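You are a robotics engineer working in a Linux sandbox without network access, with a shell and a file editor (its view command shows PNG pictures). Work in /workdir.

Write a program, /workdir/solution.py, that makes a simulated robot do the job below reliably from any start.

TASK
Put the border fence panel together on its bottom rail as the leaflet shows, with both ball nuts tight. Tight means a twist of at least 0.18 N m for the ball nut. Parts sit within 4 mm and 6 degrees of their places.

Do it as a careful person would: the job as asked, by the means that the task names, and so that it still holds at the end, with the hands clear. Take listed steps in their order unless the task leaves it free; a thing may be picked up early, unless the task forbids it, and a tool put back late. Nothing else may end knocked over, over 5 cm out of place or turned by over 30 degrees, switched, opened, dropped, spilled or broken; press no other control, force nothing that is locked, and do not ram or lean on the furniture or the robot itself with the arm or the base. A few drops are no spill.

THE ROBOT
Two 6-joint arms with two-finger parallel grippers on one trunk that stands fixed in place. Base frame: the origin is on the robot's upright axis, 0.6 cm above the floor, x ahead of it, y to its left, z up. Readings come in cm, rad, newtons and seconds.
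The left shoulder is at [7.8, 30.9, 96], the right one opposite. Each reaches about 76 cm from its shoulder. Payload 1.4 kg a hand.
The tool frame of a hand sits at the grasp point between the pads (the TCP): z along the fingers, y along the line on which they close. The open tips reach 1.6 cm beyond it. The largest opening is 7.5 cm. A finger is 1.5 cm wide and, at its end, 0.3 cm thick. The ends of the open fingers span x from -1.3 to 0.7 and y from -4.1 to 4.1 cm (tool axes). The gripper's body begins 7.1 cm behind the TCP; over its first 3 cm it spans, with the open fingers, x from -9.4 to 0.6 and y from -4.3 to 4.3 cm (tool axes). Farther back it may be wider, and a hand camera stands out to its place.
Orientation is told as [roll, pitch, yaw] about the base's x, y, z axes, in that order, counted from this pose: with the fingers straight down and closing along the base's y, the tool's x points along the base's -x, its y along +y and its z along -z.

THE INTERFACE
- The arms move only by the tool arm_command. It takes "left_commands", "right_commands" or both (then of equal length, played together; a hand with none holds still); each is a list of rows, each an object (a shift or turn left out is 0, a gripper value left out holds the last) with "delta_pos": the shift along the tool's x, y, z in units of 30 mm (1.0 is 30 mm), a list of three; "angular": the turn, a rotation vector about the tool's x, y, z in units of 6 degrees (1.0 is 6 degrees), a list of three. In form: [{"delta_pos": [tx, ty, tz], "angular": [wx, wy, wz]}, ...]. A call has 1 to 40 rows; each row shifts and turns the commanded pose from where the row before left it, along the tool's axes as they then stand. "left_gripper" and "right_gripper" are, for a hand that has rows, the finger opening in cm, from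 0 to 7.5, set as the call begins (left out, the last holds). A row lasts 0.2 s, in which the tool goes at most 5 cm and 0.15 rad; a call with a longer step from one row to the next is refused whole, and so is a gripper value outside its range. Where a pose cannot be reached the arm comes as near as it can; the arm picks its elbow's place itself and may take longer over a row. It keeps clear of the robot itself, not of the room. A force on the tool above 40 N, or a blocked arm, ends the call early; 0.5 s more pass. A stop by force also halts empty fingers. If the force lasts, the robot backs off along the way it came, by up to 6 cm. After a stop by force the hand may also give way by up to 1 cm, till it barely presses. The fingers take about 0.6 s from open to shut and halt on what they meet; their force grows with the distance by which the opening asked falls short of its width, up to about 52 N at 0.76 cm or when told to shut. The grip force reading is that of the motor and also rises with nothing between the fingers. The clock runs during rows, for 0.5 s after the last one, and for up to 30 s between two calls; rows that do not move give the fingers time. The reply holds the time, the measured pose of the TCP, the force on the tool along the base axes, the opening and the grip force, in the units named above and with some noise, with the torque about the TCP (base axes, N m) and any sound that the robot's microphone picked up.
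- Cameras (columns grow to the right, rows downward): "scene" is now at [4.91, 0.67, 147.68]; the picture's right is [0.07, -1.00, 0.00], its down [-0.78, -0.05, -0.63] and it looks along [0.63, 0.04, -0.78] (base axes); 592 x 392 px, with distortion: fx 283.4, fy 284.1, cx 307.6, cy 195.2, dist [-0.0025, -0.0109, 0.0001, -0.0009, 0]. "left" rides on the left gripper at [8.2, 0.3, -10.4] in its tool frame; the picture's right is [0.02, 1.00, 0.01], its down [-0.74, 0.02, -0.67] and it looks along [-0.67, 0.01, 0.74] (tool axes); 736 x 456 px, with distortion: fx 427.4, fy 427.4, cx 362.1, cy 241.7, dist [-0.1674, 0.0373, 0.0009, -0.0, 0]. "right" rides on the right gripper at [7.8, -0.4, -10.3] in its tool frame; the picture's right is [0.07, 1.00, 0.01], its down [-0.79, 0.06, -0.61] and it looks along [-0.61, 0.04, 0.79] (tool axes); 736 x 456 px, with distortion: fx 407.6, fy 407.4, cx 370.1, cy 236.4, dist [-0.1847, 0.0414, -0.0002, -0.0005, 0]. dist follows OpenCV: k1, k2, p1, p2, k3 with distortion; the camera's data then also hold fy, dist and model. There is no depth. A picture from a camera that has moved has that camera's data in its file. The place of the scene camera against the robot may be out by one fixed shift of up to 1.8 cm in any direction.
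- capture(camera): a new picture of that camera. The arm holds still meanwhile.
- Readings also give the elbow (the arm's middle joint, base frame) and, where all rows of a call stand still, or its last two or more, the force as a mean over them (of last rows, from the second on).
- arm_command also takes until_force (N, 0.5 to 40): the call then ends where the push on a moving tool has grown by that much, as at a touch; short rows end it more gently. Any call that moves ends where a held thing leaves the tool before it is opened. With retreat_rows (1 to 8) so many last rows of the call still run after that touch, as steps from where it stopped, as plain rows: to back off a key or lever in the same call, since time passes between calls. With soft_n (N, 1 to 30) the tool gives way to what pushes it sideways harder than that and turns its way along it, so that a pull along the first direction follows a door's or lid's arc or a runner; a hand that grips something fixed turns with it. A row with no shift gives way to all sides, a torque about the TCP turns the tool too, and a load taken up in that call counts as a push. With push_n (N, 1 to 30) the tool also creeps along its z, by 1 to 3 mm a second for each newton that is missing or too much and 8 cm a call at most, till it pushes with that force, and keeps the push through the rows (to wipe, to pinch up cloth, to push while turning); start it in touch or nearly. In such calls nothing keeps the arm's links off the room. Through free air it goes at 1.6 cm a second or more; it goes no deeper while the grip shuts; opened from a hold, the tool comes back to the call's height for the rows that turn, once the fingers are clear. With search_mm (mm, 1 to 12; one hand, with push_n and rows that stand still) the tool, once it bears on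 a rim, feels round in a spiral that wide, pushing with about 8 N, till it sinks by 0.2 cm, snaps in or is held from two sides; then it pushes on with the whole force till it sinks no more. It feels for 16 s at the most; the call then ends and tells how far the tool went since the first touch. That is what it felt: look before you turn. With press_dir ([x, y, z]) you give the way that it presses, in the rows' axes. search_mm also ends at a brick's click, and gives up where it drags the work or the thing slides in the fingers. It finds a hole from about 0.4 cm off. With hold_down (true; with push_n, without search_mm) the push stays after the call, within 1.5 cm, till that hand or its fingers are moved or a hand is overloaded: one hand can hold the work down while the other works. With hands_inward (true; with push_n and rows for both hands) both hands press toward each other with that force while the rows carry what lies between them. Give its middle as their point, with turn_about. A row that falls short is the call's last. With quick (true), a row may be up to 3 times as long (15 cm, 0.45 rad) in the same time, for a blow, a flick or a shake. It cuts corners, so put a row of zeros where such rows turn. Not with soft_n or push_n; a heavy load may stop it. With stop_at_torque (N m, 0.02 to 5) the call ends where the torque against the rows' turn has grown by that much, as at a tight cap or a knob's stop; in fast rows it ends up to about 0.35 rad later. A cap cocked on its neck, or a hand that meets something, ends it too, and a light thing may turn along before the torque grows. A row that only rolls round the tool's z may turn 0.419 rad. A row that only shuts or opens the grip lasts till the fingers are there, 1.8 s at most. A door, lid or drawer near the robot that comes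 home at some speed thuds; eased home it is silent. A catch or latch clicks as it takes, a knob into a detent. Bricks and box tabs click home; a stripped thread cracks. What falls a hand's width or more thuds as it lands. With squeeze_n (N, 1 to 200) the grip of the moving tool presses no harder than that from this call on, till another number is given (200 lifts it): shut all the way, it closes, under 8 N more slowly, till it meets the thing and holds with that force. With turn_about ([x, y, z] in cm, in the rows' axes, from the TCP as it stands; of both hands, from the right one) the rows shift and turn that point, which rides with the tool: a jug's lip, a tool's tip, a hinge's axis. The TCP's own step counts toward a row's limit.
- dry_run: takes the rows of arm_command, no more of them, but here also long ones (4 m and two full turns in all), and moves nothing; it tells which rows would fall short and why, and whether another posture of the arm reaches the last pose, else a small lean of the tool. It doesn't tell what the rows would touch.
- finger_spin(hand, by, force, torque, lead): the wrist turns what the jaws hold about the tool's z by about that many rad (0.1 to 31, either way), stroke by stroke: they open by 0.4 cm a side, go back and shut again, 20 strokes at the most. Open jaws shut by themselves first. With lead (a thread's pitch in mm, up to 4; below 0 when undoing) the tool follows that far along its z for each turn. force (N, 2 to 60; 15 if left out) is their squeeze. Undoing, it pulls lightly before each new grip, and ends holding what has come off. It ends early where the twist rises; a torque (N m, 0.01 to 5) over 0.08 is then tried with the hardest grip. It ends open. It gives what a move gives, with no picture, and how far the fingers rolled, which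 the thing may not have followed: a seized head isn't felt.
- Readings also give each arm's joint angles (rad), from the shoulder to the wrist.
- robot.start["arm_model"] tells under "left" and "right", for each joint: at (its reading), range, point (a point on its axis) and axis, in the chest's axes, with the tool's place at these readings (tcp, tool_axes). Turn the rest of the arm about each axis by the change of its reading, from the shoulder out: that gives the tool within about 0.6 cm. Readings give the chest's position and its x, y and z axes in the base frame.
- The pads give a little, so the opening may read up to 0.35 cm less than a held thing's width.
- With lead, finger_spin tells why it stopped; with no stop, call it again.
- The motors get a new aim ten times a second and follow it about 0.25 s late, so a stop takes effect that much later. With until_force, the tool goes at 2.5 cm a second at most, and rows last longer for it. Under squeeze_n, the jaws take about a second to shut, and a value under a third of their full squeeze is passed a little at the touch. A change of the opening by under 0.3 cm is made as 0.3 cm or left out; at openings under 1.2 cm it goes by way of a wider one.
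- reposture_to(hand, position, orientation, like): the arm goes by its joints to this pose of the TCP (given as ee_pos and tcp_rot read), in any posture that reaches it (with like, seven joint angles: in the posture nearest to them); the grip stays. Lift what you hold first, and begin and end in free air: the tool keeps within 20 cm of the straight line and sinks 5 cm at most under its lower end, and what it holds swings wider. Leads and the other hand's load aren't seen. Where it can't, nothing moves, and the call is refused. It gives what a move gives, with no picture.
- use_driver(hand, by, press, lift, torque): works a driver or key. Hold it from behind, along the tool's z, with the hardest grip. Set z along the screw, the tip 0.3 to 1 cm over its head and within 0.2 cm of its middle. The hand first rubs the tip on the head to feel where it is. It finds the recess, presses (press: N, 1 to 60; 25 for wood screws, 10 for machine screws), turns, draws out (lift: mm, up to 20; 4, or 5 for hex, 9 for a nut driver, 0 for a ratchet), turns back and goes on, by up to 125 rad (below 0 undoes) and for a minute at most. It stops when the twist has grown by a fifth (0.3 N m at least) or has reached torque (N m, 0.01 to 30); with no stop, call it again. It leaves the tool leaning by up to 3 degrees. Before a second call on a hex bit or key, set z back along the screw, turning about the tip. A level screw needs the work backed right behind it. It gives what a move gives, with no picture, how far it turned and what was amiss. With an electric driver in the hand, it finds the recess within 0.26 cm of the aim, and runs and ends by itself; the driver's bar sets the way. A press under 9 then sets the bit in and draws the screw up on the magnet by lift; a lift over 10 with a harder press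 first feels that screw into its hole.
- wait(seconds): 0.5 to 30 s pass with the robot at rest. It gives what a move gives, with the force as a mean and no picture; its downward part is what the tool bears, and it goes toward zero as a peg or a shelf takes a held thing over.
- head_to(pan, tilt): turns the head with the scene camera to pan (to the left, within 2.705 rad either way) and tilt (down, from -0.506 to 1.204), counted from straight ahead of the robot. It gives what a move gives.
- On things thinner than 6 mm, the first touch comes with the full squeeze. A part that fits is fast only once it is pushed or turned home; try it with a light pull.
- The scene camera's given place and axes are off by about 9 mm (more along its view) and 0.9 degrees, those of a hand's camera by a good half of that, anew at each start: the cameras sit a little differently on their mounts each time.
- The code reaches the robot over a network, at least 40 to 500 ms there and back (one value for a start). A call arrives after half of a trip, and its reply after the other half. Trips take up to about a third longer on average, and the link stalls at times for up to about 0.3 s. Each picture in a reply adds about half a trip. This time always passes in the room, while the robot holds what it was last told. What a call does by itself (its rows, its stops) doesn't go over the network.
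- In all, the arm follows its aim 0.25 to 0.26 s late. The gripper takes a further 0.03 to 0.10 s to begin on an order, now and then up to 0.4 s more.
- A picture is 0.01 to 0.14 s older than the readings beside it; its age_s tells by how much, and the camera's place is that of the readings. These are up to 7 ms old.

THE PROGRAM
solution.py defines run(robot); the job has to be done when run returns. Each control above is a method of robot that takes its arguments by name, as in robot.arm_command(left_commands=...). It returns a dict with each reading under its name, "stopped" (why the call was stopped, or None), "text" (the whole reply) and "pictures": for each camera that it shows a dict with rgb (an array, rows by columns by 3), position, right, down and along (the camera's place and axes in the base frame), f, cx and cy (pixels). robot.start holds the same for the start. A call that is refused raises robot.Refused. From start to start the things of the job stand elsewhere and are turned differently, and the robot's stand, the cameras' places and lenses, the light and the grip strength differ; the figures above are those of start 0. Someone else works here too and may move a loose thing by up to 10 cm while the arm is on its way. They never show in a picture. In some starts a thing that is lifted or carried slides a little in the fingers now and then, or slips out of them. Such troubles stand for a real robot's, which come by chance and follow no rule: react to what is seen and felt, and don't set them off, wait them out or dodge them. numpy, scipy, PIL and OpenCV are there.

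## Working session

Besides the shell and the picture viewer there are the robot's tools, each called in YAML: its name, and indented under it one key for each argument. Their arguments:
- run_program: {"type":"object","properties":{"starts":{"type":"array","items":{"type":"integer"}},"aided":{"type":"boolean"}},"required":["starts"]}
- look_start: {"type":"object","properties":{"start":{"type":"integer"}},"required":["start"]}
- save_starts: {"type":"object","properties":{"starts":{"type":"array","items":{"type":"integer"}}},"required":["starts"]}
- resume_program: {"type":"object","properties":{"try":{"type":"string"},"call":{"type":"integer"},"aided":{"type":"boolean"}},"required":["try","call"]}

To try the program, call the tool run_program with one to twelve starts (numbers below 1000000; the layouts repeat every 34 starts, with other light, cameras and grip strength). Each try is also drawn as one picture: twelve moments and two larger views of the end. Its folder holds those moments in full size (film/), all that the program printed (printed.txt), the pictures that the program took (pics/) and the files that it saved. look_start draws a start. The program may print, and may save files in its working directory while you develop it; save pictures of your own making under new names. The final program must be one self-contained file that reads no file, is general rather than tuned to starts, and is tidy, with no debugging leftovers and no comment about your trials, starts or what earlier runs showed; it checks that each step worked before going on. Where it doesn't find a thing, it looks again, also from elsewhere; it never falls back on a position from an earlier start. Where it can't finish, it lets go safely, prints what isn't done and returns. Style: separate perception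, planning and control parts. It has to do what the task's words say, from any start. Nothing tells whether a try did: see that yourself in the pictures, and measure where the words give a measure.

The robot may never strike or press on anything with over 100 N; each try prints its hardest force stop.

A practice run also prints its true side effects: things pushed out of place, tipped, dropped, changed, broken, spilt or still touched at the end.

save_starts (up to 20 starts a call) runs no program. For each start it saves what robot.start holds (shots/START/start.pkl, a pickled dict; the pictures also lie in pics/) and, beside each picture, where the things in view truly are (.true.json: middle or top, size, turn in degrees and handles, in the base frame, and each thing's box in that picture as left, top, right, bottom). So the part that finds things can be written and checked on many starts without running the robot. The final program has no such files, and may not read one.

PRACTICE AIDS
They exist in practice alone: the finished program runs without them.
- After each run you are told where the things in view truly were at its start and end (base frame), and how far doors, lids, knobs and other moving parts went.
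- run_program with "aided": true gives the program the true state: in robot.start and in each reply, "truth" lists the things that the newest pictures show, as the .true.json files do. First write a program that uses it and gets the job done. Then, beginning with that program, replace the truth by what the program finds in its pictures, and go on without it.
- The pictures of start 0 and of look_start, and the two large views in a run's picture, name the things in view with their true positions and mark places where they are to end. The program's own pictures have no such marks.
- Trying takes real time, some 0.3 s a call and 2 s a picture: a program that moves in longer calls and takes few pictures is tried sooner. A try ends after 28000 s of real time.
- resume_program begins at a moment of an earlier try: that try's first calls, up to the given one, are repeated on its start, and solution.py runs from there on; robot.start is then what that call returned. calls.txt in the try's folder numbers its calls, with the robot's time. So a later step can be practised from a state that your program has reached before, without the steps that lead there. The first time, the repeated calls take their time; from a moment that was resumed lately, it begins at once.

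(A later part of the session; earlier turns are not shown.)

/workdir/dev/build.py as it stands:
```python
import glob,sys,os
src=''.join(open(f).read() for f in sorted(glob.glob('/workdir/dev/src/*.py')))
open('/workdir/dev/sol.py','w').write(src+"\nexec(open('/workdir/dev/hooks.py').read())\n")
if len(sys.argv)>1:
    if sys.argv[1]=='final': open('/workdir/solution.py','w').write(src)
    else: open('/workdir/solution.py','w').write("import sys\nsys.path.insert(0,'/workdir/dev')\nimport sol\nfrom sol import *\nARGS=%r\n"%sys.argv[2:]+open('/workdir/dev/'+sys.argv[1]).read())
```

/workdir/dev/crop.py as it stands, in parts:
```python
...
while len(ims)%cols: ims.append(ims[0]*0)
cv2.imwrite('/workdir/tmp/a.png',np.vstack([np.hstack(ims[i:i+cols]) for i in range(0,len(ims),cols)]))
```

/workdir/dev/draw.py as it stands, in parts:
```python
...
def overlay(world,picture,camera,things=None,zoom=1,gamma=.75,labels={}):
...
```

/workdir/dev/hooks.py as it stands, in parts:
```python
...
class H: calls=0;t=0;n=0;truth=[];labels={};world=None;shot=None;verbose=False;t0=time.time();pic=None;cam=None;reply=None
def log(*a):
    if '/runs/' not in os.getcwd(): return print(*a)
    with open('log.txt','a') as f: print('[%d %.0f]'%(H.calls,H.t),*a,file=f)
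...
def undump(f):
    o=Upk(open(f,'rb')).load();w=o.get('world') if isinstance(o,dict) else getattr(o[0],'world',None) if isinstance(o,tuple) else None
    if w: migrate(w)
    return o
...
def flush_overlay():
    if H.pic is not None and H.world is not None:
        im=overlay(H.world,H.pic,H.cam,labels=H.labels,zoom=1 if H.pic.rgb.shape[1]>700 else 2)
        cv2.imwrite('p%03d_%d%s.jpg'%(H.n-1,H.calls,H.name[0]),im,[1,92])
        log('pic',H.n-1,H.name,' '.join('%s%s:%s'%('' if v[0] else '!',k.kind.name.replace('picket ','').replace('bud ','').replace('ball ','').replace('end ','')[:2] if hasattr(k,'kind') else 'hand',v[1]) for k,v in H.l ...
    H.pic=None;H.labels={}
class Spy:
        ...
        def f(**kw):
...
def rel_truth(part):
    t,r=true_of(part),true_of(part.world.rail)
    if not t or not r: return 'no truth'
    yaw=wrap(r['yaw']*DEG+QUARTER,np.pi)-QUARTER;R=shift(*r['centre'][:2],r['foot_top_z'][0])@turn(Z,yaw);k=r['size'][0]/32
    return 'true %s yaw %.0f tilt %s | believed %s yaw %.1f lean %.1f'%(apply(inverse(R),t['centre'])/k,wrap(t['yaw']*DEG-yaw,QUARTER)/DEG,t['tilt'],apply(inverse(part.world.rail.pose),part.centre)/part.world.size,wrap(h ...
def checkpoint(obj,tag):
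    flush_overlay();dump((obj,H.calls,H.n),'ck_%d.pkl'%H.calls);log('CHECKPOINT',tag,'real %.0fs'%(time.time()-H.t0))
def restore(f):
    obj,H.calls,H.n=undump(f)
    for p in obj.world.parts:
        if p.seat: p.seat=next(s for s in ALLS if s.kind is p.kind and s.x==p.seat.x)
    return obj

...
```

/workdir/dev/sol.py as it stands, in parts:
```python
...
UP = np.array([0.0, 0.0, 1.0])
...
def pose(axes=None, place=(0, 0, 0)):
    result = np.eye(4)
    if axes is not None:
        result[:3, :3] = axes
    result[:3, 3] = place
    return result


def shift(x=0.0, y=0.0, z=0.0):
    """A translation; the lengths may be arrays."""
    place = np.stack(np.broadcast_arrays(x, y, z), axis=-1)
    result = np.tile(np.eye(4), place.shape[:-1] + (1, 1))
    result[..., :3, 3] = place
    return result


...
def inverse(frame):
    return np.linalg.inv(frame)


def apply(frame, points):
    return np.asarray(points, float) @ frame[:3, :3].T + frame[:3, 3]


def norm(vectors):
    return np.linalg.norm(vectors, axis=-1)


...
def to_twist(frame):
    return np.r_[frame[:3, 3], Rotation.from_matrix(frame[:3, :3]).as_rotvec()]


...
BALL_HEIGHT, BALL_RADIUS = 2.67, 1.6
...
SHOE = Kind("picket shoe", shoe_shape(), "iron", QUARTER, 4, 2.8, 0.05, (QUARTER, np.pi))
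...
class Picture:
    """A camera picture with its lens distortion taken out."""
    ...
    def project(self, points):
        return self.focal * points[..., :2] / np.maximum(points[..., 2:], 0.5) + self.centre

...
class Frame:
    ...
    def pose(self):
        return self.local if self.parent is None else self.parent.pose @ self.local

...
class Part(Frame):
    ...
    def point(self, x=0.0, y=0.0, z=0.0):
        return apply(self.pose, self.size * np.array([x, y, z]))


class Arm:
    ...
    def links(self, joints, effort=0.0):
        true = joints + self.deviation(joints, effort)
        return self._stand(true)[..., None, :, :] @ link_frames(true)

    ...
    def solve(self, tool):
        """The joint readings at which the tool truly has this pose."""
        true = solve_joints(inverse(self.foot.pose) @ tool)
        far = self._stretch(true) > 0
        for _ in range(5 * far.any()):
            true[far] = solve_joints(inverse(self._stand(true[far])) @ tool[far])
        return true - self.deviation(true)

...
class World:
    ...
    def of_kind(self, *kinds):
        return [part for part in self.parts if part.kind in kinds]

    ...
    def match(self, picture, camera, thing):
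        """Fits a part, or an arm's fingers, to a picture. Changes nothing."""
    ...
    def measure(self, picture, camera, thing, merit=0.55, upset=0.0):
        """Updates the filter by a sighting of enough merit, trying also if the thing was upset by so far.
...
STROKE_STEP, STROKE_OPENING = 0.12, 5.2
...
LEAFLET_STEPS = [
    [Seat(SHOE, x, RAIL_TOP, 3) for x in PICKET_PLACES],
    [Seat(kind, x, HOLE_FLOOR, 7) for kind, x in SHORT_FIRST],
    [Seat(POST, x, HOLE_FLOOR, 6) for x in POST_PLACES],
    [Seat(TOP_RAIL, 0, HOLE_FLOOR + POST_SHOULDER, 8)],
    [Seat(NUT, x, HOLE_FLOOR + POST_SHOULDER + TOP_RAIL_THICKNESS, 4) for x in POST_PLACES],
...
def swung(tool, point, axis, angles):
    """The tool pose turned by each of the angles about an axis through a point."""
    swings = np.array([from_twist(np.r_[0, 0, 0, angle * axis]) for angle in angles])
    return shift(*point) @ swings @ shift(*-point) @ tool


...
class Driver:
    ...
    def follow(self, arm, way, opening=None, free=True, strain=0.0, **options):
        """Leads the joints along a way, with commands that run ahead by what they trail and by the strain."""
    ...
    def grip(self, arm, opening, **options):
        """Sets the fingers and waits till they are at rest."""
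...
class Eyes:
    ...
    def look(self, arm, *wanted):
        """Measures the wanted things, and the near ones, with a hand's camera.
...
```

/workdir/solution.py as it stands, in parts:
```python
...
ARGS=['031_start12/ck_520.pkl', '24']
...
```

```bash
cd /workdir/dev; ./L 032 'CHECK\|pic\|back' 200
```

```text
/workdir/runs/032_start12
[520 0] left 21 40.00000000000001
[525 934]    settle 1 0.89 [ 0.01 -0.12 -0.27] -> [-0.01 -0.2  -0.12] F [ 0.2 -0.2  1.4]
[526 936]    settle 0 0.88 [-0.07 -0.07  0.05] -> [-0.07 -0.07  0.05] F [-3.4  3.2 -1.5]
[530 948] stroke 0 True gap 3.12 0.1 M [-0.02 -0.08  0.07] F [-9.   2.8  0. ] lag [  3.05 -31.8   69.1  -33.64   0.54   2.56] left [ 0.06 -0.32  0.01 -0.    0.01  0.  ]
[534 956]    h [0.1  0.1  0.88] 0.23964982758104408 true [-14.09   0.03  21.01] yaw -17 tilt 0 | believed [-14.12   0.07  20.99] yaw -10.0 lean 0.2
[537 965] stroke 1 True gap 3.16 0.0 M [ 0.04 -0.09  0.08] F [-9.4  1.3  0.1] lag [ -0.1  -25.5   65.65 -36.68   4.4   -0.3 ] left [ 0.1  -0.28  0.37  0.    0.01  0.  ]
[541 974]    h [0.09 0.12 0.85] 0.31233048198694957 true [-14.09   0.03  20.91] yaw 26 tilt 0 | believed [-14.13   0.06  20.96] yaw -10.3 lean 0.3
[544 985] stroke 2 True gap 3.2 0.1 M [ 0.02 -0.16  0.08] F [-8.4  1.3 -0.4] lag [  2.29 -37.71  62.98 -28.96  -5.56  -7.19] left [-0.31 -0.44 -0.2  -0.   -0.   -0.01]
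[548 992]    h [0.1  0.13 0.78] 0.25439695160600934 true [-14.09   0.03  20.91] yaw -21 tilt 0 | believed [-14.14   0.07  20.9 ] yaw -10.4 lean 0.3
[551 1001] stroke 3 True gap 3.16 0.1 M [-0.01 -0.19  0.1 ] F [-10.    1.7  -0.3] lag [  3.04 -22.46  30.41  -2.87 -15.17  -5.8 ] left [-0.48 -0.51 -0.27  0.   -0.01 -0.01]
[555 1009]    h [0.13 0.11 0.73] 0.19072033074775382 true [-13.99   0.05  20.81] yaw 22 tilt 0 | believed [-14.13   0.1   20.84] yaw -10.9 lean 0.2
[558 1019] stroke 4 True gap 3.16 0.0 M [ 0.   -0.08  0.08] F [-9.6  0.5 -0.1] lag [  3.19 -16.1   40.03 -18.71   1.27   2.79] left [ 0.15 -0.15  0.12 -0.    0.01 -0.  ]
[562 1027]    h [0.13 0.1  0.69] 0.2629787247202825 true [-14.09   0.03  20.81] yaw -26 tilt 0 | believed [-14.13   0.11  20.81] yaw -11.1 lean 0.3
[565 1036] stroke 5 True gap 3.12 0.0 M [-0.03 -0.08  0.08] F [-4.1  0.  -0.1] lag [  1.43 -48.06  99.24 -56.26   1.68  -6.64] left [ 0.03 -0.33  0.16 -0.01  0.01 -0.  ]
[569 1044]    h [0.13 0.12 0.66] 0.2530386626222825 true [-14.09   0.03  20.72] yaw 16 tilt 0 | believed [-14.14   0.11  20.77] yaw -11.1 lean 0.3
[572 1054] stroke 6 True gap 3.16 0.1 M [ 0.02 -0.05  0.08] F [-9.2  0.5  0. ] lag [  2.83 -27.19  61.04 -34.88   8.27  -2.48] left [ 0.29 -0.13  0.16 -0.01  0.01 -0.01]
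[576 1062]    h [0.12 0.12 0.61] 0.28563613451921405 true [-14.09   0.03  20.72] yaw -31 tilt 0 | believed [-14.15   0.11  20.72] yaw -11.5 lean 0.3
[579 1071] stroke 7 True gap 3.16 0.1 M [-0.02 -0.09  0.07] F [-8.2  2.   0.4] lag [  2.44 -32.06  69.4  -36.98   2.45   0.06] left [ 0.15 -0.24  0.14 -0.    0.01 -0.  ]
[583 1078]    h [0.13 0.11 0.55] 0.23020819979652027 true [-14.09   0.03  20.62] yaw 11 tilt 0 | believed [-14.14   0.11  20.67] yaw -11.5 lean 0.2
[586 1089] stroke 8 True gap 3.08 0.0 M [-0.02 -0.04  0.09] F [-8.3  1.5  0.1] lag [  1.57 -26.57  70.58 -39.57  13.24   1.22] left [ 0.5  -0.16  0.38 -0.    0.02 -0.  ]
[590 1097]    h [0.13 0.12 0.52] 0.23481067467699177 true [-14.09   0.03  20.62] yaw -37 tilt 0 | believed [-14.14   0.11  20.64] yaw -11.4 lean 0.2
[593 1106] stroke 9 True gap 3.2 0.0 M [-0.01 -0.03  0.14] F [-9.3  2.2 -0.1] lag [  1.07 -22.58  59.98 -34.14  12.98  -2.94] left [ 0.39 -0.17  0.33 -0.    0.02 -0.01]
[597 1114]    h [0.13 0.13 0.46] 0.16942333751341504 true [-14.09   0.03  20.52] yaw 6 tilt 0 | believed [-14.15   0.1   20.58] yaw -11.5 lean 0.2
[600 1125] stroke 10 True gap 3.16 0.0 M [ 0.01 -0.08  0.08] F [-10.2   1.4   0.3] lag [  2.29 -12.51  41.4  -23.32  10.97  -3.16] left [ 0.42 -0.1   0.27 -0.    0.02 -0.01]
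[604 1133]    h [0.13 0.13 0.41] 0.2710248710933301 true [-14.09   0.03  20.52] yaw -42 tilt 0 | believed [-14.16   0.11  20.53] yaw -11.5 lean 0.3
[607 1142] stroke 11 True gap 3.2 0.1 M [ 0.   -0.06  0.11] F [-11.7   1.9   0.3] lag [  1.72 -34.19  80.18 -46.35  -0.67  -1.72] left [ 0.17 -0.28  0.29 -0.    0.01 -0.  ]
[611 1149]    h [0.12 0.15 0.36] 0.10402877456407282 true [-14.09   0.03  20.43] yaw 1 tilt 0 | believed [-14.17   0.09  20.48] yaw -11.7 lean 0.1
[614 1158] stroke 12 True gap 3.12 0.2 M [-0.01  0.    0.06] F [-11.3   1.8   0.2] lag [  3.37 -30.62  84.69 -52.57  12.74   1.83] left [ 0.62 -0.07  0.32 -0.01  0.02 -0.  ]
[618 1166]    h [0.12 0.14 0.32] 0.19672954633243453 true [-14.09   0.03  20.43] yaw 43 tilt 0 | believed [-14.16   0.1   20.44] yaw -11.8 lean 0.2
[621 1177] stroke 13 True gap 3.2 0.0 M [-0.01 -0.1   0.05] F [-10.7   2.7  -0.6] lag [  0.14  -6.33  29.89 -15.2    7.41  -2.78] left [ 0.16 -0.17  0.31  0.    0.01 -0.01]
[625 1184]    h [0.11 0.13 0.26] 0.4421399828327847 true [-14.09   0.03  20.33] yaw -5 tilt 0 | believed [-14.17   0.1   20.38] yaw -11.7 lean 0.4
[628 1194] stroke 14 True gap 3.16 0.0 M [ 0.04 -0.08  0.05] F [-0.3 -0.8 -0.4] lag [ -0.45 -29.75  77.69 -46.92   7.84  -3.34] left [ 0.17 -0.25  0.37 -0.    0.01 -0.  ]
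[632 1202]    h [0.11 0.11 0.21] 0.8432086641509785 true [-14.09   0.03  20.33] yaw 37 tilt 0 | believed [-14.15   0.11  20.33] yaw -11.8 lean 0.8
[635 1213] stroke 15 True gap 3.16 0.0 M [ 0.   -0.1   0.04] F [-9.2  0.9  0.2] lag [ -1.28 -25.64  67.12 -35.4    2.18  -7.15] left [-0.05 -0.41  0.33  0.    0.01 -0.01]
[639 1221]    h [0.09 0.12 0.14] 1.2737625250010447 true [-14.09   0.03  20.23] yaw -11 tilt 0 | believed [-14.17   0.1   20.27] yaw -11.8 lean 1.3
[642 1232] stroke 16 True gap 3.12 0.1 M [ 0.03 -0.12  0.09] F [-7.7  0.1  0. ] lag [ -1.93 -36.22  94.2  -56.67  12.9  -10.17] left [ 0.16 -0.32  0.41 -0.01  0.02 -0.  ]
[646 1239]    h [0.08 0.1  0.11] 1.6110869453691554 true [-14.09   0.03  20.23] yaw 31 tilt 0 | believed [-14.16   0.1   20.24] yaw -11.8 lean 1.6
[649 1250] stroke 17 True gap 3.12 0.1 M [-0.05 -0.04  0.06] F [-1.5 -1.6 -0.9] lag [  0.74 -16.64  55.79 -29.69  17.99  -4.38] left [ 0.37 -0.18  0.19 -0.01  0.02 -0.01]
[653 1257]    h [0.07 0.09 0.06] 1.4552186246333174 true [-14.09   0.03  20.23] yaw -17 tilt 0 | believed [-14.14   0.09  20.19] yaw -11.9 lean 1.5
[656 1267] stroke 18 True gap 3.2 0.1 M [ 0.03 -0.02  0.27] F [-9.   2.4  0.6] lag [ -5.49 -16.32  59.44 -38.65  -1.34  18.42] left [-0.25 -0.19  0.65  0.    0.    0.03]
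[660 1275]    h [0.08 0.09 0.04] 1.2273482886084541 true [-14.09   0.03  20.13] yaw 5 tilt 0 | believed [-14.13   0.1   20.17] yaw -11.9 lean 1.2
[663 1285] !! arm_command stopped in row 13 (left hand): the held thing left the tool; the commanded pose is now the measured one stopped in row 13 (left hand): the held thing left the tool; the comma
[663 1285] stroke 19 False gap 0.08 0.0 M [0.02 0.04 0.02] F [ 0.3 -0.2  0.3] lag [0. 0. 0. 0. 0. 0.] left [1.93 0.53 0.18 0.66 0.08 0.75]
[667 1291]    h [0.05 0.09 0.02] 1.332043881830978 true [-14.09   0.03  20.13] yaw 5 tilt 0 | believed [-14.13   0.08  20.15] yaw -11.9 lean 1.3
[670 1302] !! arm_command stopped in row 21 (left hand): the held thing left the tool; the commanded pose is now the measured one stopped in row 21 (left hand): the held thing left the tool; the comma
[670 1302] stroke 20 False gap 0.0 0.1 M [-0.02  0.    0.  ] F [ 1.5 -0.5  1.3] lag [0. 0. 0. 0. 0. 0.] left [ 2.2  -0.18 -0.24 -0.    0.08 -0.05]
[674 1310]    h [0.05 0.1  0.05] 1.4908688555305671 true [-14.09   0.03  20.13] yaw 5 tilt 0 | believed [-14.14   0.08  20.18] yaw -11.8 lean 1.5
[677 1321] !! arm_command stopped in row 21 (left hand): the held thing left the tool; the commanded pose is now the measured one stopped in row 21 (left hand): the held thing left the tool; the comma
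[677 1321] stroke 21 False gap 0.0 0.1 M [ 0.    0.02 -0.01] F [-1.  -0.8  0.4] lag [0. 0. 0. 0. 0. 0.] left [ 2.23 -0.1  -0.24  0.05  0.08  0.03]
[681 1328]    h [0.04 0.08 0.04] 1.5390797702082977 true [-14.09   0.03  20.13] yaw 4 tilt 0 | believed [-14.13   0.07  20.17] yaw -11.8 lean 1.5
[684 1339] stroke 22 True gap 3.24 0.0 M [ 0.1  -0.04  0.29] F [-6.5  0.2 -3.4] lag [  7.23   7.23 -15.62   5.25 -20.91  29.47] left [-0.48 -0.06 -0.06 -0.   -0.    0.02]
[688 1348]    h [0.06 0.09 0.05] 1.3982649661227087 true [-14.09   0.03  20.13] yaw 4 tilt 0 | believed [-14.14   0.08  20.18] yaw -11.8 lean 1.4
[691 1358] !! arm_command stopped in row 20 (left hand): the held thing left the tool; the commanded pose is now the measured one stopped in row 20 (left hand): the held thing left the tool; the comma
[691 1358] stroke 23 False gap 0.0 0.0 M [-0.04 -0.01 -0.03] F [-0.1 -0.2  0.2] lag [0. 0. 0. 0. 0. 0.] left [ 2.19 -0.02 -0.17  0.11  0.08  0.07]
[695 1364]    h [0.04 0.09 0.04] 1.2506592781743175 true [-14.09   0.03  20.13] yaw 4 tilt 0 | believed [-14.13   0.07  20.17] yaw -11.8 lean 1.3
```

```bash
cd /workdir/dev; cat > e13.py <<'E'
import traceback
def run(robot):
    robot=Spy(robot);j=restore('/workdir/runs/'+ARGS[0]);H.world=w=j.world;h=j.hands;d=j.driver
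    try:
        seat=LEAFLET_STEPS[4][0];nut=[p for p in w.parts if p.seat is seat][0]
        arm,tools=j.st.arm,j.st.tools
        for k,(tq,a,b,n) in enumerate([(.25,0,20,21),(.3,8,13,20),(.3,8,13,20),(.45,8,13,20),(.6,8,13,20),(None,8,9,5),(None,8,10,9),(None,8,12,9)]):
            way=arm.solve(shift(*nut.point(z=BALL_HEIGHT))@tools)
            i=norm(way-arm.joints).argmin()
            if i!=a: d.follow(arm,way[np.linspace(i,a,abs(i-a)+1).astype(int)])
            fine=arm.solve(swung(arm.links(way[a])[6],nut.point(),UP,-np.linspace(0,(b-a)*.12,n)))
            d.grip(arm,0,squeeze_n=200);m0=arm.moment;p0=arm.pose
            ok=d.follow(arm,fine,free=False,**({'stop_at_torque':tq} if tq else {}))
            log('stroke',tq,ok,'gap',arm.opening,H.reply['left_grasp_force'],'M',m0,arm.moment,'F',arm.force,'lag',1e3*(arm.command-arm.joints),'went',to_twist(arm.pose@inverse(p0))[3:])
            d.grip(arm,STROKE_OPENING)
            j.eyes.look(arm,nut);log('   h',rel_truth(nut));checkpoint(j,'')
    except Exception: log(traceback.format_exc())
    flush_overlay()
E
python3 build.py e13.py 032_start12/ck_653.pkl
```

```text
(no output)
```

resume_program:
  try: "032_start12"
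  call: 653
  aided: true

```text
start 12: the program ran to its end; ended at 1335 s after 47 calls; force stops 0; side effects: the hand isn't clear of fence ball1; picture: runs/033_start12/film.png
truly, at the start (base frame, cm): bottom rail middle [46.8, -10.6, 76.2], turned -99.0 degrees; picket shoe middle [37.3, -1.4, 75.2], turned 117.0 degrees; plain picket middle [60.6, 29.4, 85.3], turned 84.0 degrees; bud finial middle [31.5, -15.1, 77.4], turned 165.0 degrees; picket shoe middle [51.2, 49.5, 75.2], turned -159.0 degrees; twisted picket middle [60.0, 23.4, 86.3], turned 79.0 degrees; bud finial middle [35.2, -50.3, 78.4], turned -179.0 degrees; picket shoe middle [43.5, 14.8, 76.1], turned 156.0 degrees; twisted picket middle [59.4, 17.5, 86.3], turned -94.0 degrees; bud finial middle [40.1, -41.0, 78.4], turned 86.0 degrees; picket shoe middle [30.2, -6.0, 75.2], turned -124.0 degrees; plain picket middle [58.8, 11.6, 85.3], turned -2.0 degrees; bud finial middle [47.2, -29.5, 75.4], turned 109.0 degrees; end post middle [50.4, 25.5, 84.5], turned -97.0 degrees; end post middle [49.6, 17.3, 84.5], turned -3.0 degrees; punched top rail middle [45.5, -35.3, 77.0], turned 155.0 degrees
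truly, at the end (base frame, cm): bottom rail middle [46.8, -10.6, 76.2], turned -99.0 degrees; picket shoe middle [46.4, -13.4, 78.9], turned 171.0 degrees; plain picket middle [45.5, -19.1, 85.6], turned 81.0 degrees; bud finial middle [31.5, -15.1, 77.4], turned 165.0 degrees; picket shoe middle [48.2, -2.0, 78.9], turned 171.0 degrees; twisted picket middle [47.3, -7.7, 86.6], turned 81.0 degrees; bud finial middle [35.2, -50.3, 78.4], turned -179.0 degrees; picket shoe middle [45.5, -19.1, 78.9], turned 171.0 degrees; twisted picket middle [46.4, -13.4, 86.6], turned -99.0 degrees; bud finial middle [40.1, -41.0, 78.4], turned 86.0 degrees; picket shoe middle [47.3, -7.7, 78.9], turned -99.0 degrees; plain picket middle [48.2, -2.0, 85.6], turned -9.0 degrees; bud finial middle [47.2, -29.5, 75.4], turned 109.0 degrees; end post middle [49.1, 3.7, 84.8], turned -101.0 degrees; end post middle [44.6, -24.8, 84.8], turned -9.0 degrees; punched top rail middle [46.8, -10.6, 92.4], turned -99.0 degrees
```

```bash
cd /workdir/dev; ./L 033 'pic' 330
```

```text
/workdir/runs/033_start12
[656 1266] stroke 0.25 True gap 3.12 58.7 M [ 0.02  0.1  -0.03] [ 0.08 -0.11  0.64] F [-10.3   0.7   0.5] lag [ -8.48  -8.4   48.17 -30.01  -7.89  39.75] went [-0.02  0.02 -2.35]
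[658 1267]    h true [-13.99   0.05  20.13] yaw -10 tilt 0 | believed [-14.17   0.12  20.16] yaw -11.8 lean 0.7
[658 1267] CHECKPOINT  real 474s
[662 1278] stroke 0.3 True gap 3.12 59.6 M [-0.05  0.06  0.  ] [-0.01 -0.1   0.79] F [-5.5 -2.1  0.1] lag [ 1.73  2.9   8.8  11.02 -3.63 67.19] went [-0.03  0.01 -0.55]
[664 1279]    h true [ 46.   -10.05   1.46] yaw 10 tilt 80 | believed [-14.14   0.1   20.13] yaw -11.8 lean 0.4
[664 1279] CHECKPOINT  real 495s
[668 1289] stroke 0.3 True gap 3.12 59.3 M [ 0.    0.1  -0.02] [-0.08 -0.08  0.74] F [-5.8 -0.5  0.1] lag [ 0.21  1.79 10.9   6.52  4.01 67.71] went [-0.04  0.01 -0.56]
[670 1290]    h true [-14.09   0.03  20.13] yaw -11 tilt 0 | believed [-14.13   0.09  20.14] yaw -11.8 lean 0.4
[670 1290] CHECKPOINT  real 516s
[674 1299] stroke 0.45 True gap 3.12 58.9 M [-0.11 -0.01 -0.06] [-0.09 -0.09  0.73] F [-1.3 -3.5  0.4] lag [ 1.01  2.2   5.42 12.4   2.48 65.6 ] went [-0.04  0.01 -0.55]
[676 1300]    h true [-14.09   0.03  20.13] yaw -15 tilt 0 | believed [-14.12   0.09  20.13] yaw -11.9 lean 0.4
[676 1300] CHECKPOINT  real 536s
[680 1310] stroke 0.6 True gap 3.12 58.8 M [ 0.21 -0.12  0.04] [-0.16 -0.13  0.81] F [-8.3  0.1  1.3] lag [ 2.41  1.84  2.53 13.   -0.17 65.05] went [-0.04  0.01 -0.55]
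[682 1311]    h true [-14.09   0.03  20.13] yaw -15 tilt 0 | believed [-14.12   0.08  20.13] yaw -11.9 lean 0.3
[682 1311] CHECKPOINT  real 557s
[686 1318] stroke None True gap 3.12 59.2 M [-0.17 -0.01 -0.07] [0.14 0.   0.85] F [ 1.4 -4.9  0.5] lag [  2.   -23.29  14.82 -10.95  -8.79  63.73] went [-0.03  0.01 -0.07]
[688 1319]    h true [-14.09   0.03  20.13] yaw -15 tilt 0 | believed [-14.13   0.08  20.13] yaw -11.9 lean 0.3
[688 1319] CHECKPOINT  real 571s
[692 1325] stroke None True gap 3.12 59.0 M [-0.14  0.   -0.02] [-0.11  0.04  0.62] F [ 2.6 -3.7  0.6] lag [ -3.28 -19.27   8.75  -2.     9.54  62.13] went [-0.04  0.02 -0.19]
[694 1326]    h true [-14.09   0.03  20.13] yaw -16 tilt 0 | believed [-14.13   0.08  20.13] yaw -12.0 lean 0.2
[694 1326] CHECKPOINT  real 584s
[698 1333] stroke None True gap 3.12 59.5 M [-0.13 -0.04 -0.11] [ 0.06 -0.11  1.04] F [-3.2 -3.2  0.2] lag [  2.7   13.2  -13.01  23.97 -17.2   84.76] went [-0.04  0.01 -0.41]
[700 1334]    h true [ 46.   -10.05   1.46] yaw 10 tilt 80 | believed [-14.13   0.08  20.13] yaw -12.1 lean 0.2
[700 1334] CHECKPOINT  real 599s
```

```bash
cd /workdir/dev; grep -n "" ../runs/024_start10/log.txt | grep -B22 -m1 SETBACK | cut -c1-190; awk '$1>=654 && $1<=670 {print $1,$5,$(NF-2),$(NF-1),$NF}' ../runs/033_start12/joints.txt | tr '\n' ';'
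```

```text
10:[30 82] pic 9 left bo:0.86/6 ba:0.76/2 sh:0.97/5 sh:0.99/1 pl:0.84/3
11:[33 97] pic 10 left bo:0.88/7 !ba:0.68/12 pl:0.92/10 pl:0.90/8 po:0.94/1 po:0.87/1 sh:0.88/8
12:[36 103] pic 11 left bo:0.91/2 !ba:0.68/12 pl:0.91/2 sh:0.81/7 pl:0.96/3 po:0.83/2 po:0.92/3 sh:0.96/13 tw:0.79/2
13:[39 108] pic 12 left bo:0.90/3 ba:0.75/15 pl:0.93/2 sh:0.91/1 pl:0.96/3 po:0.90/1 po:0.85/1 tw:0.88/2 tw:0.82/2
14:[42 119] pic 13 right pu:0.99/1 nu:0.91/3 nu:0.98/1 fi:0.93/2 fi:0.92/1 fi:0.67/2
15:[45 122] pic 14 left bo:0.91/2 !ba:0.69/12 pl:0.96/0 sh:0.81/4 pl:1.00/3 po:0.78/1 po:0.88/1 tw:0.79/1 tw:0.79/5
16:[48 126] pic 15 right pu:0.88/2 nu:0.98/0 nu:0.86/0 fi:0.91/3 fi:0.88/1 fi:0.91/7
17:[48 126] CHECKPOINT prepared real 174s
18:[48 126] AUDIT k 1.014/1.016 worst 0.5; +nut[ 39. -30.] 79; +nut[ 34. -37.] 79
19:[49 126] MOVE picket shoe left [37.04 56.86 75.14] cost 0.0 hold [0.59 0.   1.84] tilt 28 -8.4
20:[49 126] pic 16 scene !bo:0.93/3 !ba:0.89/5 !bo:0.92/8 !pu:0.91/5 !pl:0.93/0 !sh:0.70/0 !sh:0.96/1 !nu:0.93/0 !nu:0.93/1 !fi:0.90/0 !sh:0.85/0 !pl:0.98/2 !po:0.81/0 !po:0.85/0 !sh:0.88/1 
21:[52 133]    settle 0 0.69 [0.03 0.05 0.14] -> [0.03 0.05 0.14] F [0.36 0.28 1.57]
22:[52 133] pic 17 left sh:0.88/13 ba:0.83/6 pl:0.93/3
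23:[54 136]    settle 1 1.01 [ 0.09 -0.13 -0.15] -> [ 0.07 -0.1  -0.  ] F [-3.2 -1.9  1.6]
24:[59 141] pic 18 left sh:0.84/6 ba:0.84/16 pl:0.99/6
25:[59 141] CHECKPOINT  real 190s
26:[59 141] MOVE picket shoe left [36.82 56.79 77.8 ] cost 0.0 hold [ 1.21 -0.01  1.95] tilt 52 -8.4
27:[63 151] pic 19 left bo:0.82/7 sh:0.79/1 ba:0.94/13 pu:0.94/2 sh:0.92/19 sh:1.00/2 pl:0.95/2
28:[66 159] pic 20 right bo:0.96/3 !sh:0.60/3
29:[69 161] pic 21 right bo:0.91/5 sh:0.90/5 pl:0.92/0
30:[77 170]    settle 8 13.36 [ 0.    0.04 -1.18] -> [-0.28  0.13 -0.36] F [-3.2  1.6  3. ]
31:[81 173] PUT picket shoe (-8.4, np.float64(4.23)) true [-8.27  0.05  4.43] yaw 0 tilt 0 | believed [-8.31 -0.11  4.87] yaw -2.0 lean 21.1
32:[81 173] SETBACK the picket shoe does not sit right
654 3.12 0.0000 0.0900 -0.0200;655 3.12 0.0200 0.1000 -0.0300;656 3.12 0.0800 -0.1100 0.6400;657 5.2 0.0300 -0.0500 0.0700;659 5.2 -0.0300 0.0100 -0.0800;660 3.12 -0.0800 -0.0100 -0.0300;661 3.12 -0.0500 0.0600 0.0000;662 3.12 -0.0100 -0.1000 0.7900;663 5.2 0.0000 -0.0900 0.0200;665 5.2 -0.0400 -0.0600 -0.0300;666 3.12 0.0300 0.0700 -0.0100;667 3.12 0.0000 0.1000 -0.0200;668 3.12 -0.0800 -0.0800 0.7400;669 5.2 0.0700 0.0000 -0.0100;
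```

```bash
cd /workdir/dev; cat > t1.py <<'E'
from sol import *
ims=[]
for n in (18,19,21,22):
    r=undump('../runs/024_start10/raw/%03d.pkl'%n);w=r['world'];p=Picture(dict(r['meta'],rgb=cv2.imdecode(r['png'],1)));cam=w.arms[r['cam']].camera
    sh=min(w.of_kind(SHOE),key=lambda s:norm(s.centre-w.arms['left'].pose[:3,3]))
    if n>19: w.measure(p,cam,w.rail)
    c=(p.project(apply(inverse(cam.pose),sh.centre))*3).astype(int).clip(180);cut=lambda im:im[c[1]-180:c[1]+180,c[0]-180:c[0]+180]
    a=cut(overlay(w,p,cam,[sh],3,.55));f=w.match(p,cam,sh);print(n,f.merit,f.support,f.shown,f.change);f=w.measure(p,cam,sh,.5,1);print(n,f.merit,f.support,f.shown,f.change)
    ims.append(np.vstack([a,cut(overlay(w,p,cam,[sh],3,.55))]))
cv2.imwrite('/workdir/tmp/a.png',np.hstack(ims))
E
OMP_NUM_THREADS=1 python3 t1.py; sed -n '/^class Fit/,$p' src/20_outline.py | head -190
```

```text
18 0.6170606870647559 0.6201404920579637 0.85 [-0.02 -0.01  0.07 -0.   -0.    0.    0.  ]
18 0.8176990081625829 0.8612881053320874 0.9333333333333333 [ 0.43  0.02 -0.47 -0.   -0.61 -0.02 -0.  ]
19 0.786356906306154 0.7888530855433727 0.9222222222222223 [ 0.04 -0.    0.    0.    0.01  0.01  0.  ]
19 0.786356906306154 0.7888530855433727 0.9222222222222223 [ 0.04 -0.    0.    0.    0.01  0.01  0.  ]
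21 0.4313869670847852 0.45744716731100404 0.5555555555555556 [-0.24  0.04  0.03  0.   -0.    0.01  0.  ]
21 0.8920349579497152 0.9148233056409143 0.4666666666666667 [-0.19  0.04  0.57  0.    0.41 -0.02  0.  ]
22 0.5124544355835855 0.5281233111345008 0.8222222222222222 [ 0.16 -0.02  0.03  0.03 -0.02 -0.05  0.  ]
22 0.5124544355835855 0.5281233111345008 0.8222222222222222 [ 0.16 -0.02  0.03  0.03 -0.02 -0.05  0.  ]
class Fit:
    """A fitted outline: evidence on [twist, log size] in information form, and its quality."""
    change: np.ndarray
    information: np.ndarray
    pull: np.ndarray
    support: float
    surprise: float
    shown: float
    rows: np.ndarray = None
    floor: np.ndarray = None

    @property
    def merit(self):
        return self.support - 0.004 * self.surprise


class OutlineFitter:
    """Finds a shape in a picture near a predicted pose, within that pose's covariance."""

    def __init__(self, picture, shape, frame, size, covariance, screen):
        self.picture, self.shape, self.frame, self.size, self.screen = picture, shape, frame, size, screen
        spread, axes = np.linalg.eigh(covariance)
        self.root = axes * np.sqrt(np.maximum(spread, 1e-14))
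        self.spacing, self.shown = 4.0, 0.0

    def placed(self, change):
        return self.frame @ from_twist(change), self.size * np.exp(change[6])

    def outline(self, change):
        """Visible outline points in the shape's own axes, and their picture normals."""
        shape, (frame, size) = self.shape, self.placed(change)
        eye = inverse(frame)[:3, 3] / size
        facing = np.einsum("eij,ej->ei", shape.normals, unit(eye - shape.ends[:, 0]))
        edges = np.flatnonzero(np.where(shape.is_rim, facing[:, 0] > 0.25, facing.prod(axis=1) < 0))
        ends = self.picture.project(apply(frame, shape.ends[edges] * size))
        lengths = np.minimum(norm(ends[:, 1] - ends[:, 0]), 900) * np.where(shape.is_rim[edges], 1.5, 1) + 1e-6
        self.spacing = np.clip(lengths.sum() / 90, 1.2, 4.0)
        marks = np.r_[0, np.cumsum(lengths)]
        stations = np.arange(self.spacing / 2, marks[-1], self.spacing)
        index = np.searchsorted(marks, stations) - 1
        edges, length = edges[index], lengths[index]
        share = 0.5 + ((stations - marks[index]) / length - 0.5) * np.where(length > 6, 1 - 3 / length, 1)
        start, run = shape.ends[edges, 0], shape.ends[edges, 1] - shape.ends[edges, 0]
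        points = start + share[:, None] * run
        rim = shape.is_rim[edges]
        outward = np.where(rim[:, None], shape.normals[edges, 1], shape.normals[edges].sum(axis=1))
        plane = unit(np.cross(run, start - eye))
        plane *= np.sign((plane * outward).sum(axis=1))[:, None]
        beside = points + plane * (1.5 * norm(points - eye) / self.picture.focal)[:, None]
        enter, leave = slab_crossings(eye, beside, shape.slabs)
        crossed = (enter < leave) & (np.arange(len(shape.slabs)) != shape.owner[edges, None])
        keep = ~(crossed & ((enter < 1) | ~(rim[:, None] | shape.is_motley))).any(axis=1)
        seen = apply(frame, points * size)
        whole = keep.sum()
        keep &= self.picture.shows(seen)
        keep[keep] = ~self.screen.hides(seen[keep])
        self.shown = keep.sum() / max(whole, 1)
        return points[keep], unit((plane[keep] @ frame[:3, :3].T)[:, :2])

    def flow(self, change, points):
        """Pixels of the points, and how they move with the whitened unknowns."""
        frame, size = self.placed(change)
        points = points * size
        seen = apply(frame, points)
        lens = np.zeros((len(points), 2, 3))
        lens[:, 0, 0] = lens[:, 1, 1] = 1
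        lens[:, :, 2] = -seen[:, :2] / seen[:, 2:]
        slide = (lens * (self.picture.focal / seen[:, 2, None, None])) @ frame[:3, :3]
        rates = np.concatenate([slide, np.cross(points[:, None], slide), slide @ points[..., None]], axis=2)
        return self.picture.project(seen), rates @ self.root

    def coarse_guesses(self, points, normals):
        """Random search over the covariance, on edge maps that get sharper each round."""
        some = np.searchsorted(np.cumsum(emphasis(normals)), np.linspace(0.005, 0.995, min(90, len(points))))
        normals = normals[some]
        pixels, rates = self.flow(np.zeros(7), points[some])
        _, spread, ways = np.linalg.svd(np.einsum("ni,nik->nk", normals, rates), full_matrices=False)
        spread /= np.sqrt(len(some))
        if spread[0] < 0.8:
            return [np.zeros(7)]
        margin = 4 * norm(rates).max() + 8
        limit = np.array(self.picture.valid.shape[::-1])
        low = np.clip(pixels.min(axis=0) - margin, 0, limit - 8).astype(int)
        high = np.clip(pixels.max(axis=0) + margin, low + 8, limit).astype(int)
        maps = np.pad(self.picture.edge_maps(low, high), ((0, 0), (1, 1), (1, 1)))
        direction = np.round(np.arctan2(normals[:, 1], normals[:, 0]) / np.pi * EDGE_DIRECTIONS).astype(int)
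        flat_rates = rates.reshape(-1, 7).T.astype(np.float32)

        def cells(blur):
            return np.prod(np.maximum(1, 3.5 * spread / (blur + 0.7)))

        blur = next((b for b in (0, 1, 2, 3, 4, 6) if cells(b) < 5000), 8)
        random = np.random.default_rng(0)
        guesses = random.normal(0, 1.3, (int(np.clip(4 * cells(blur), 200, 30000)), 7)) * (spread > 0.3 * blur + 0.2)
        while True:
            wide = np.array([cv2.dilate(m, np.ones((2 * blur + 1,) * 2)) for m in maps])
            moved = ((guesses @ ways).astype(np.float32) @ flat_rates).reshape(len(guesses), -1, 2)
            spots = (moved + (pixels - low + 1.5).astype(np.float32)).astype(np.int32)
            merit = wide[direction % EDGE_DIRECTIONS, spots[..., 1].clip(0, wide.shape[1] - 1),
                         spots[..., 0].clip(0, wide.shape[2] - 1)].mean(axis=1) - 0.003 * norm(guesses) ** 2
            guesses = guesses[np.argsort(-merit)[:100]]
            if blur == 0:
                break
            stir = np.minimum(0.5 * (blur + 0.5) / (spread + 1e-9), 0.7) * (spread > 0.2)
            guesses = np.r_[guesses, np.repeat(guesses, 25, axis=0) + random.normal(0, 1, (2500, 7)) * stir]
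            blur //= 2
        distinct = []
        for guess in guesses:
            if all(norm((guess - other) * spread) > 2.5 for other in distinct):
                distinct.append(guess)
        return [guess @ ways for guess in distinct[:3]]

    def refine(self, whitened):
        """Robust Gauss-Newton steps on the distances between outline and picture edges."""
        unknowns = np.r_[whitened, 0]
        for step, reach in enumerate((4, 3, 2.5, 2, 2)):
            change = self.root @ unknowns[:7]
            if step in (0, 2):
                points, normals = self.outline(change)
                if len(points) < 12:
                    return None
            pixels, rates = self.flow(change, points)
            rates = np.c_[np.einsum("ni,nik->nk", normals, rates), np.full(len(points), OUTLINE_BIAS)]
            distance, trust = self.picture.find_edges(pixels, normals, reach)
            target = distance + rates @ unknowns
            for _ in range(4):
                miss = target - rates @ unknowns
                weight = trust / (1 + (miss / (0.4 * reach)) ** 2) ** 2 * self.spacing / (4 * EDGE_NOISE ** 2)
                information, pull = (rates.T * weight) @ rates, (rates.T * weight) @ target
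                unknowns = np.linalg.solve(information + np.eye(8), pull)
        support = emphasis(normals) @ (trust * np.exp(-0.5 * ((target - rates @ unknowns) / 0.7) ** 4))
        via_bias = information[:7, 7] / (information[7, 7] + 1)
        information, pull = information[:7, :7] - np.outer(via_bias, information[7, :7]), pull[:7] - via_bias * pull[7]
        unroot = np.linalg.inv(self.root)
        return Fit(self.root @ unknowns[:7], unroot.T @ information @ unroot, unroot.T @ pull,
                   support, unknowns @ unknowns, self.shown)

    def promise(self):
        """The information on the twist that a picture from here would give."""
        points, normals = self.outline(np.zeros(7))
        if len(points) < 25:
            return np.zeros((6, 6))
        rates = np.einsum("ni,nik->nk", normals, self.flow(np.zeros(7), points)[1]) @ np.linalg.inv(self.root)
        rates = (rates - rates.mean(axis=0))[:, :6]
        return rates.T @ rates * self.spacing / (8 * EDGE_NOISE ** 2)

    def fit(self):
        """The best fit, or None where too little of the shape is in view."""
        points, normals = self.outline(np.zeros(7))
        if len(points) < 20:
            return None
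        fits = [self.refine(guess) for guess in self.coarse_guesses(points, normals)]
        return max(filter(None, fits), key=lambda fit: fit.merit, default=None)
```

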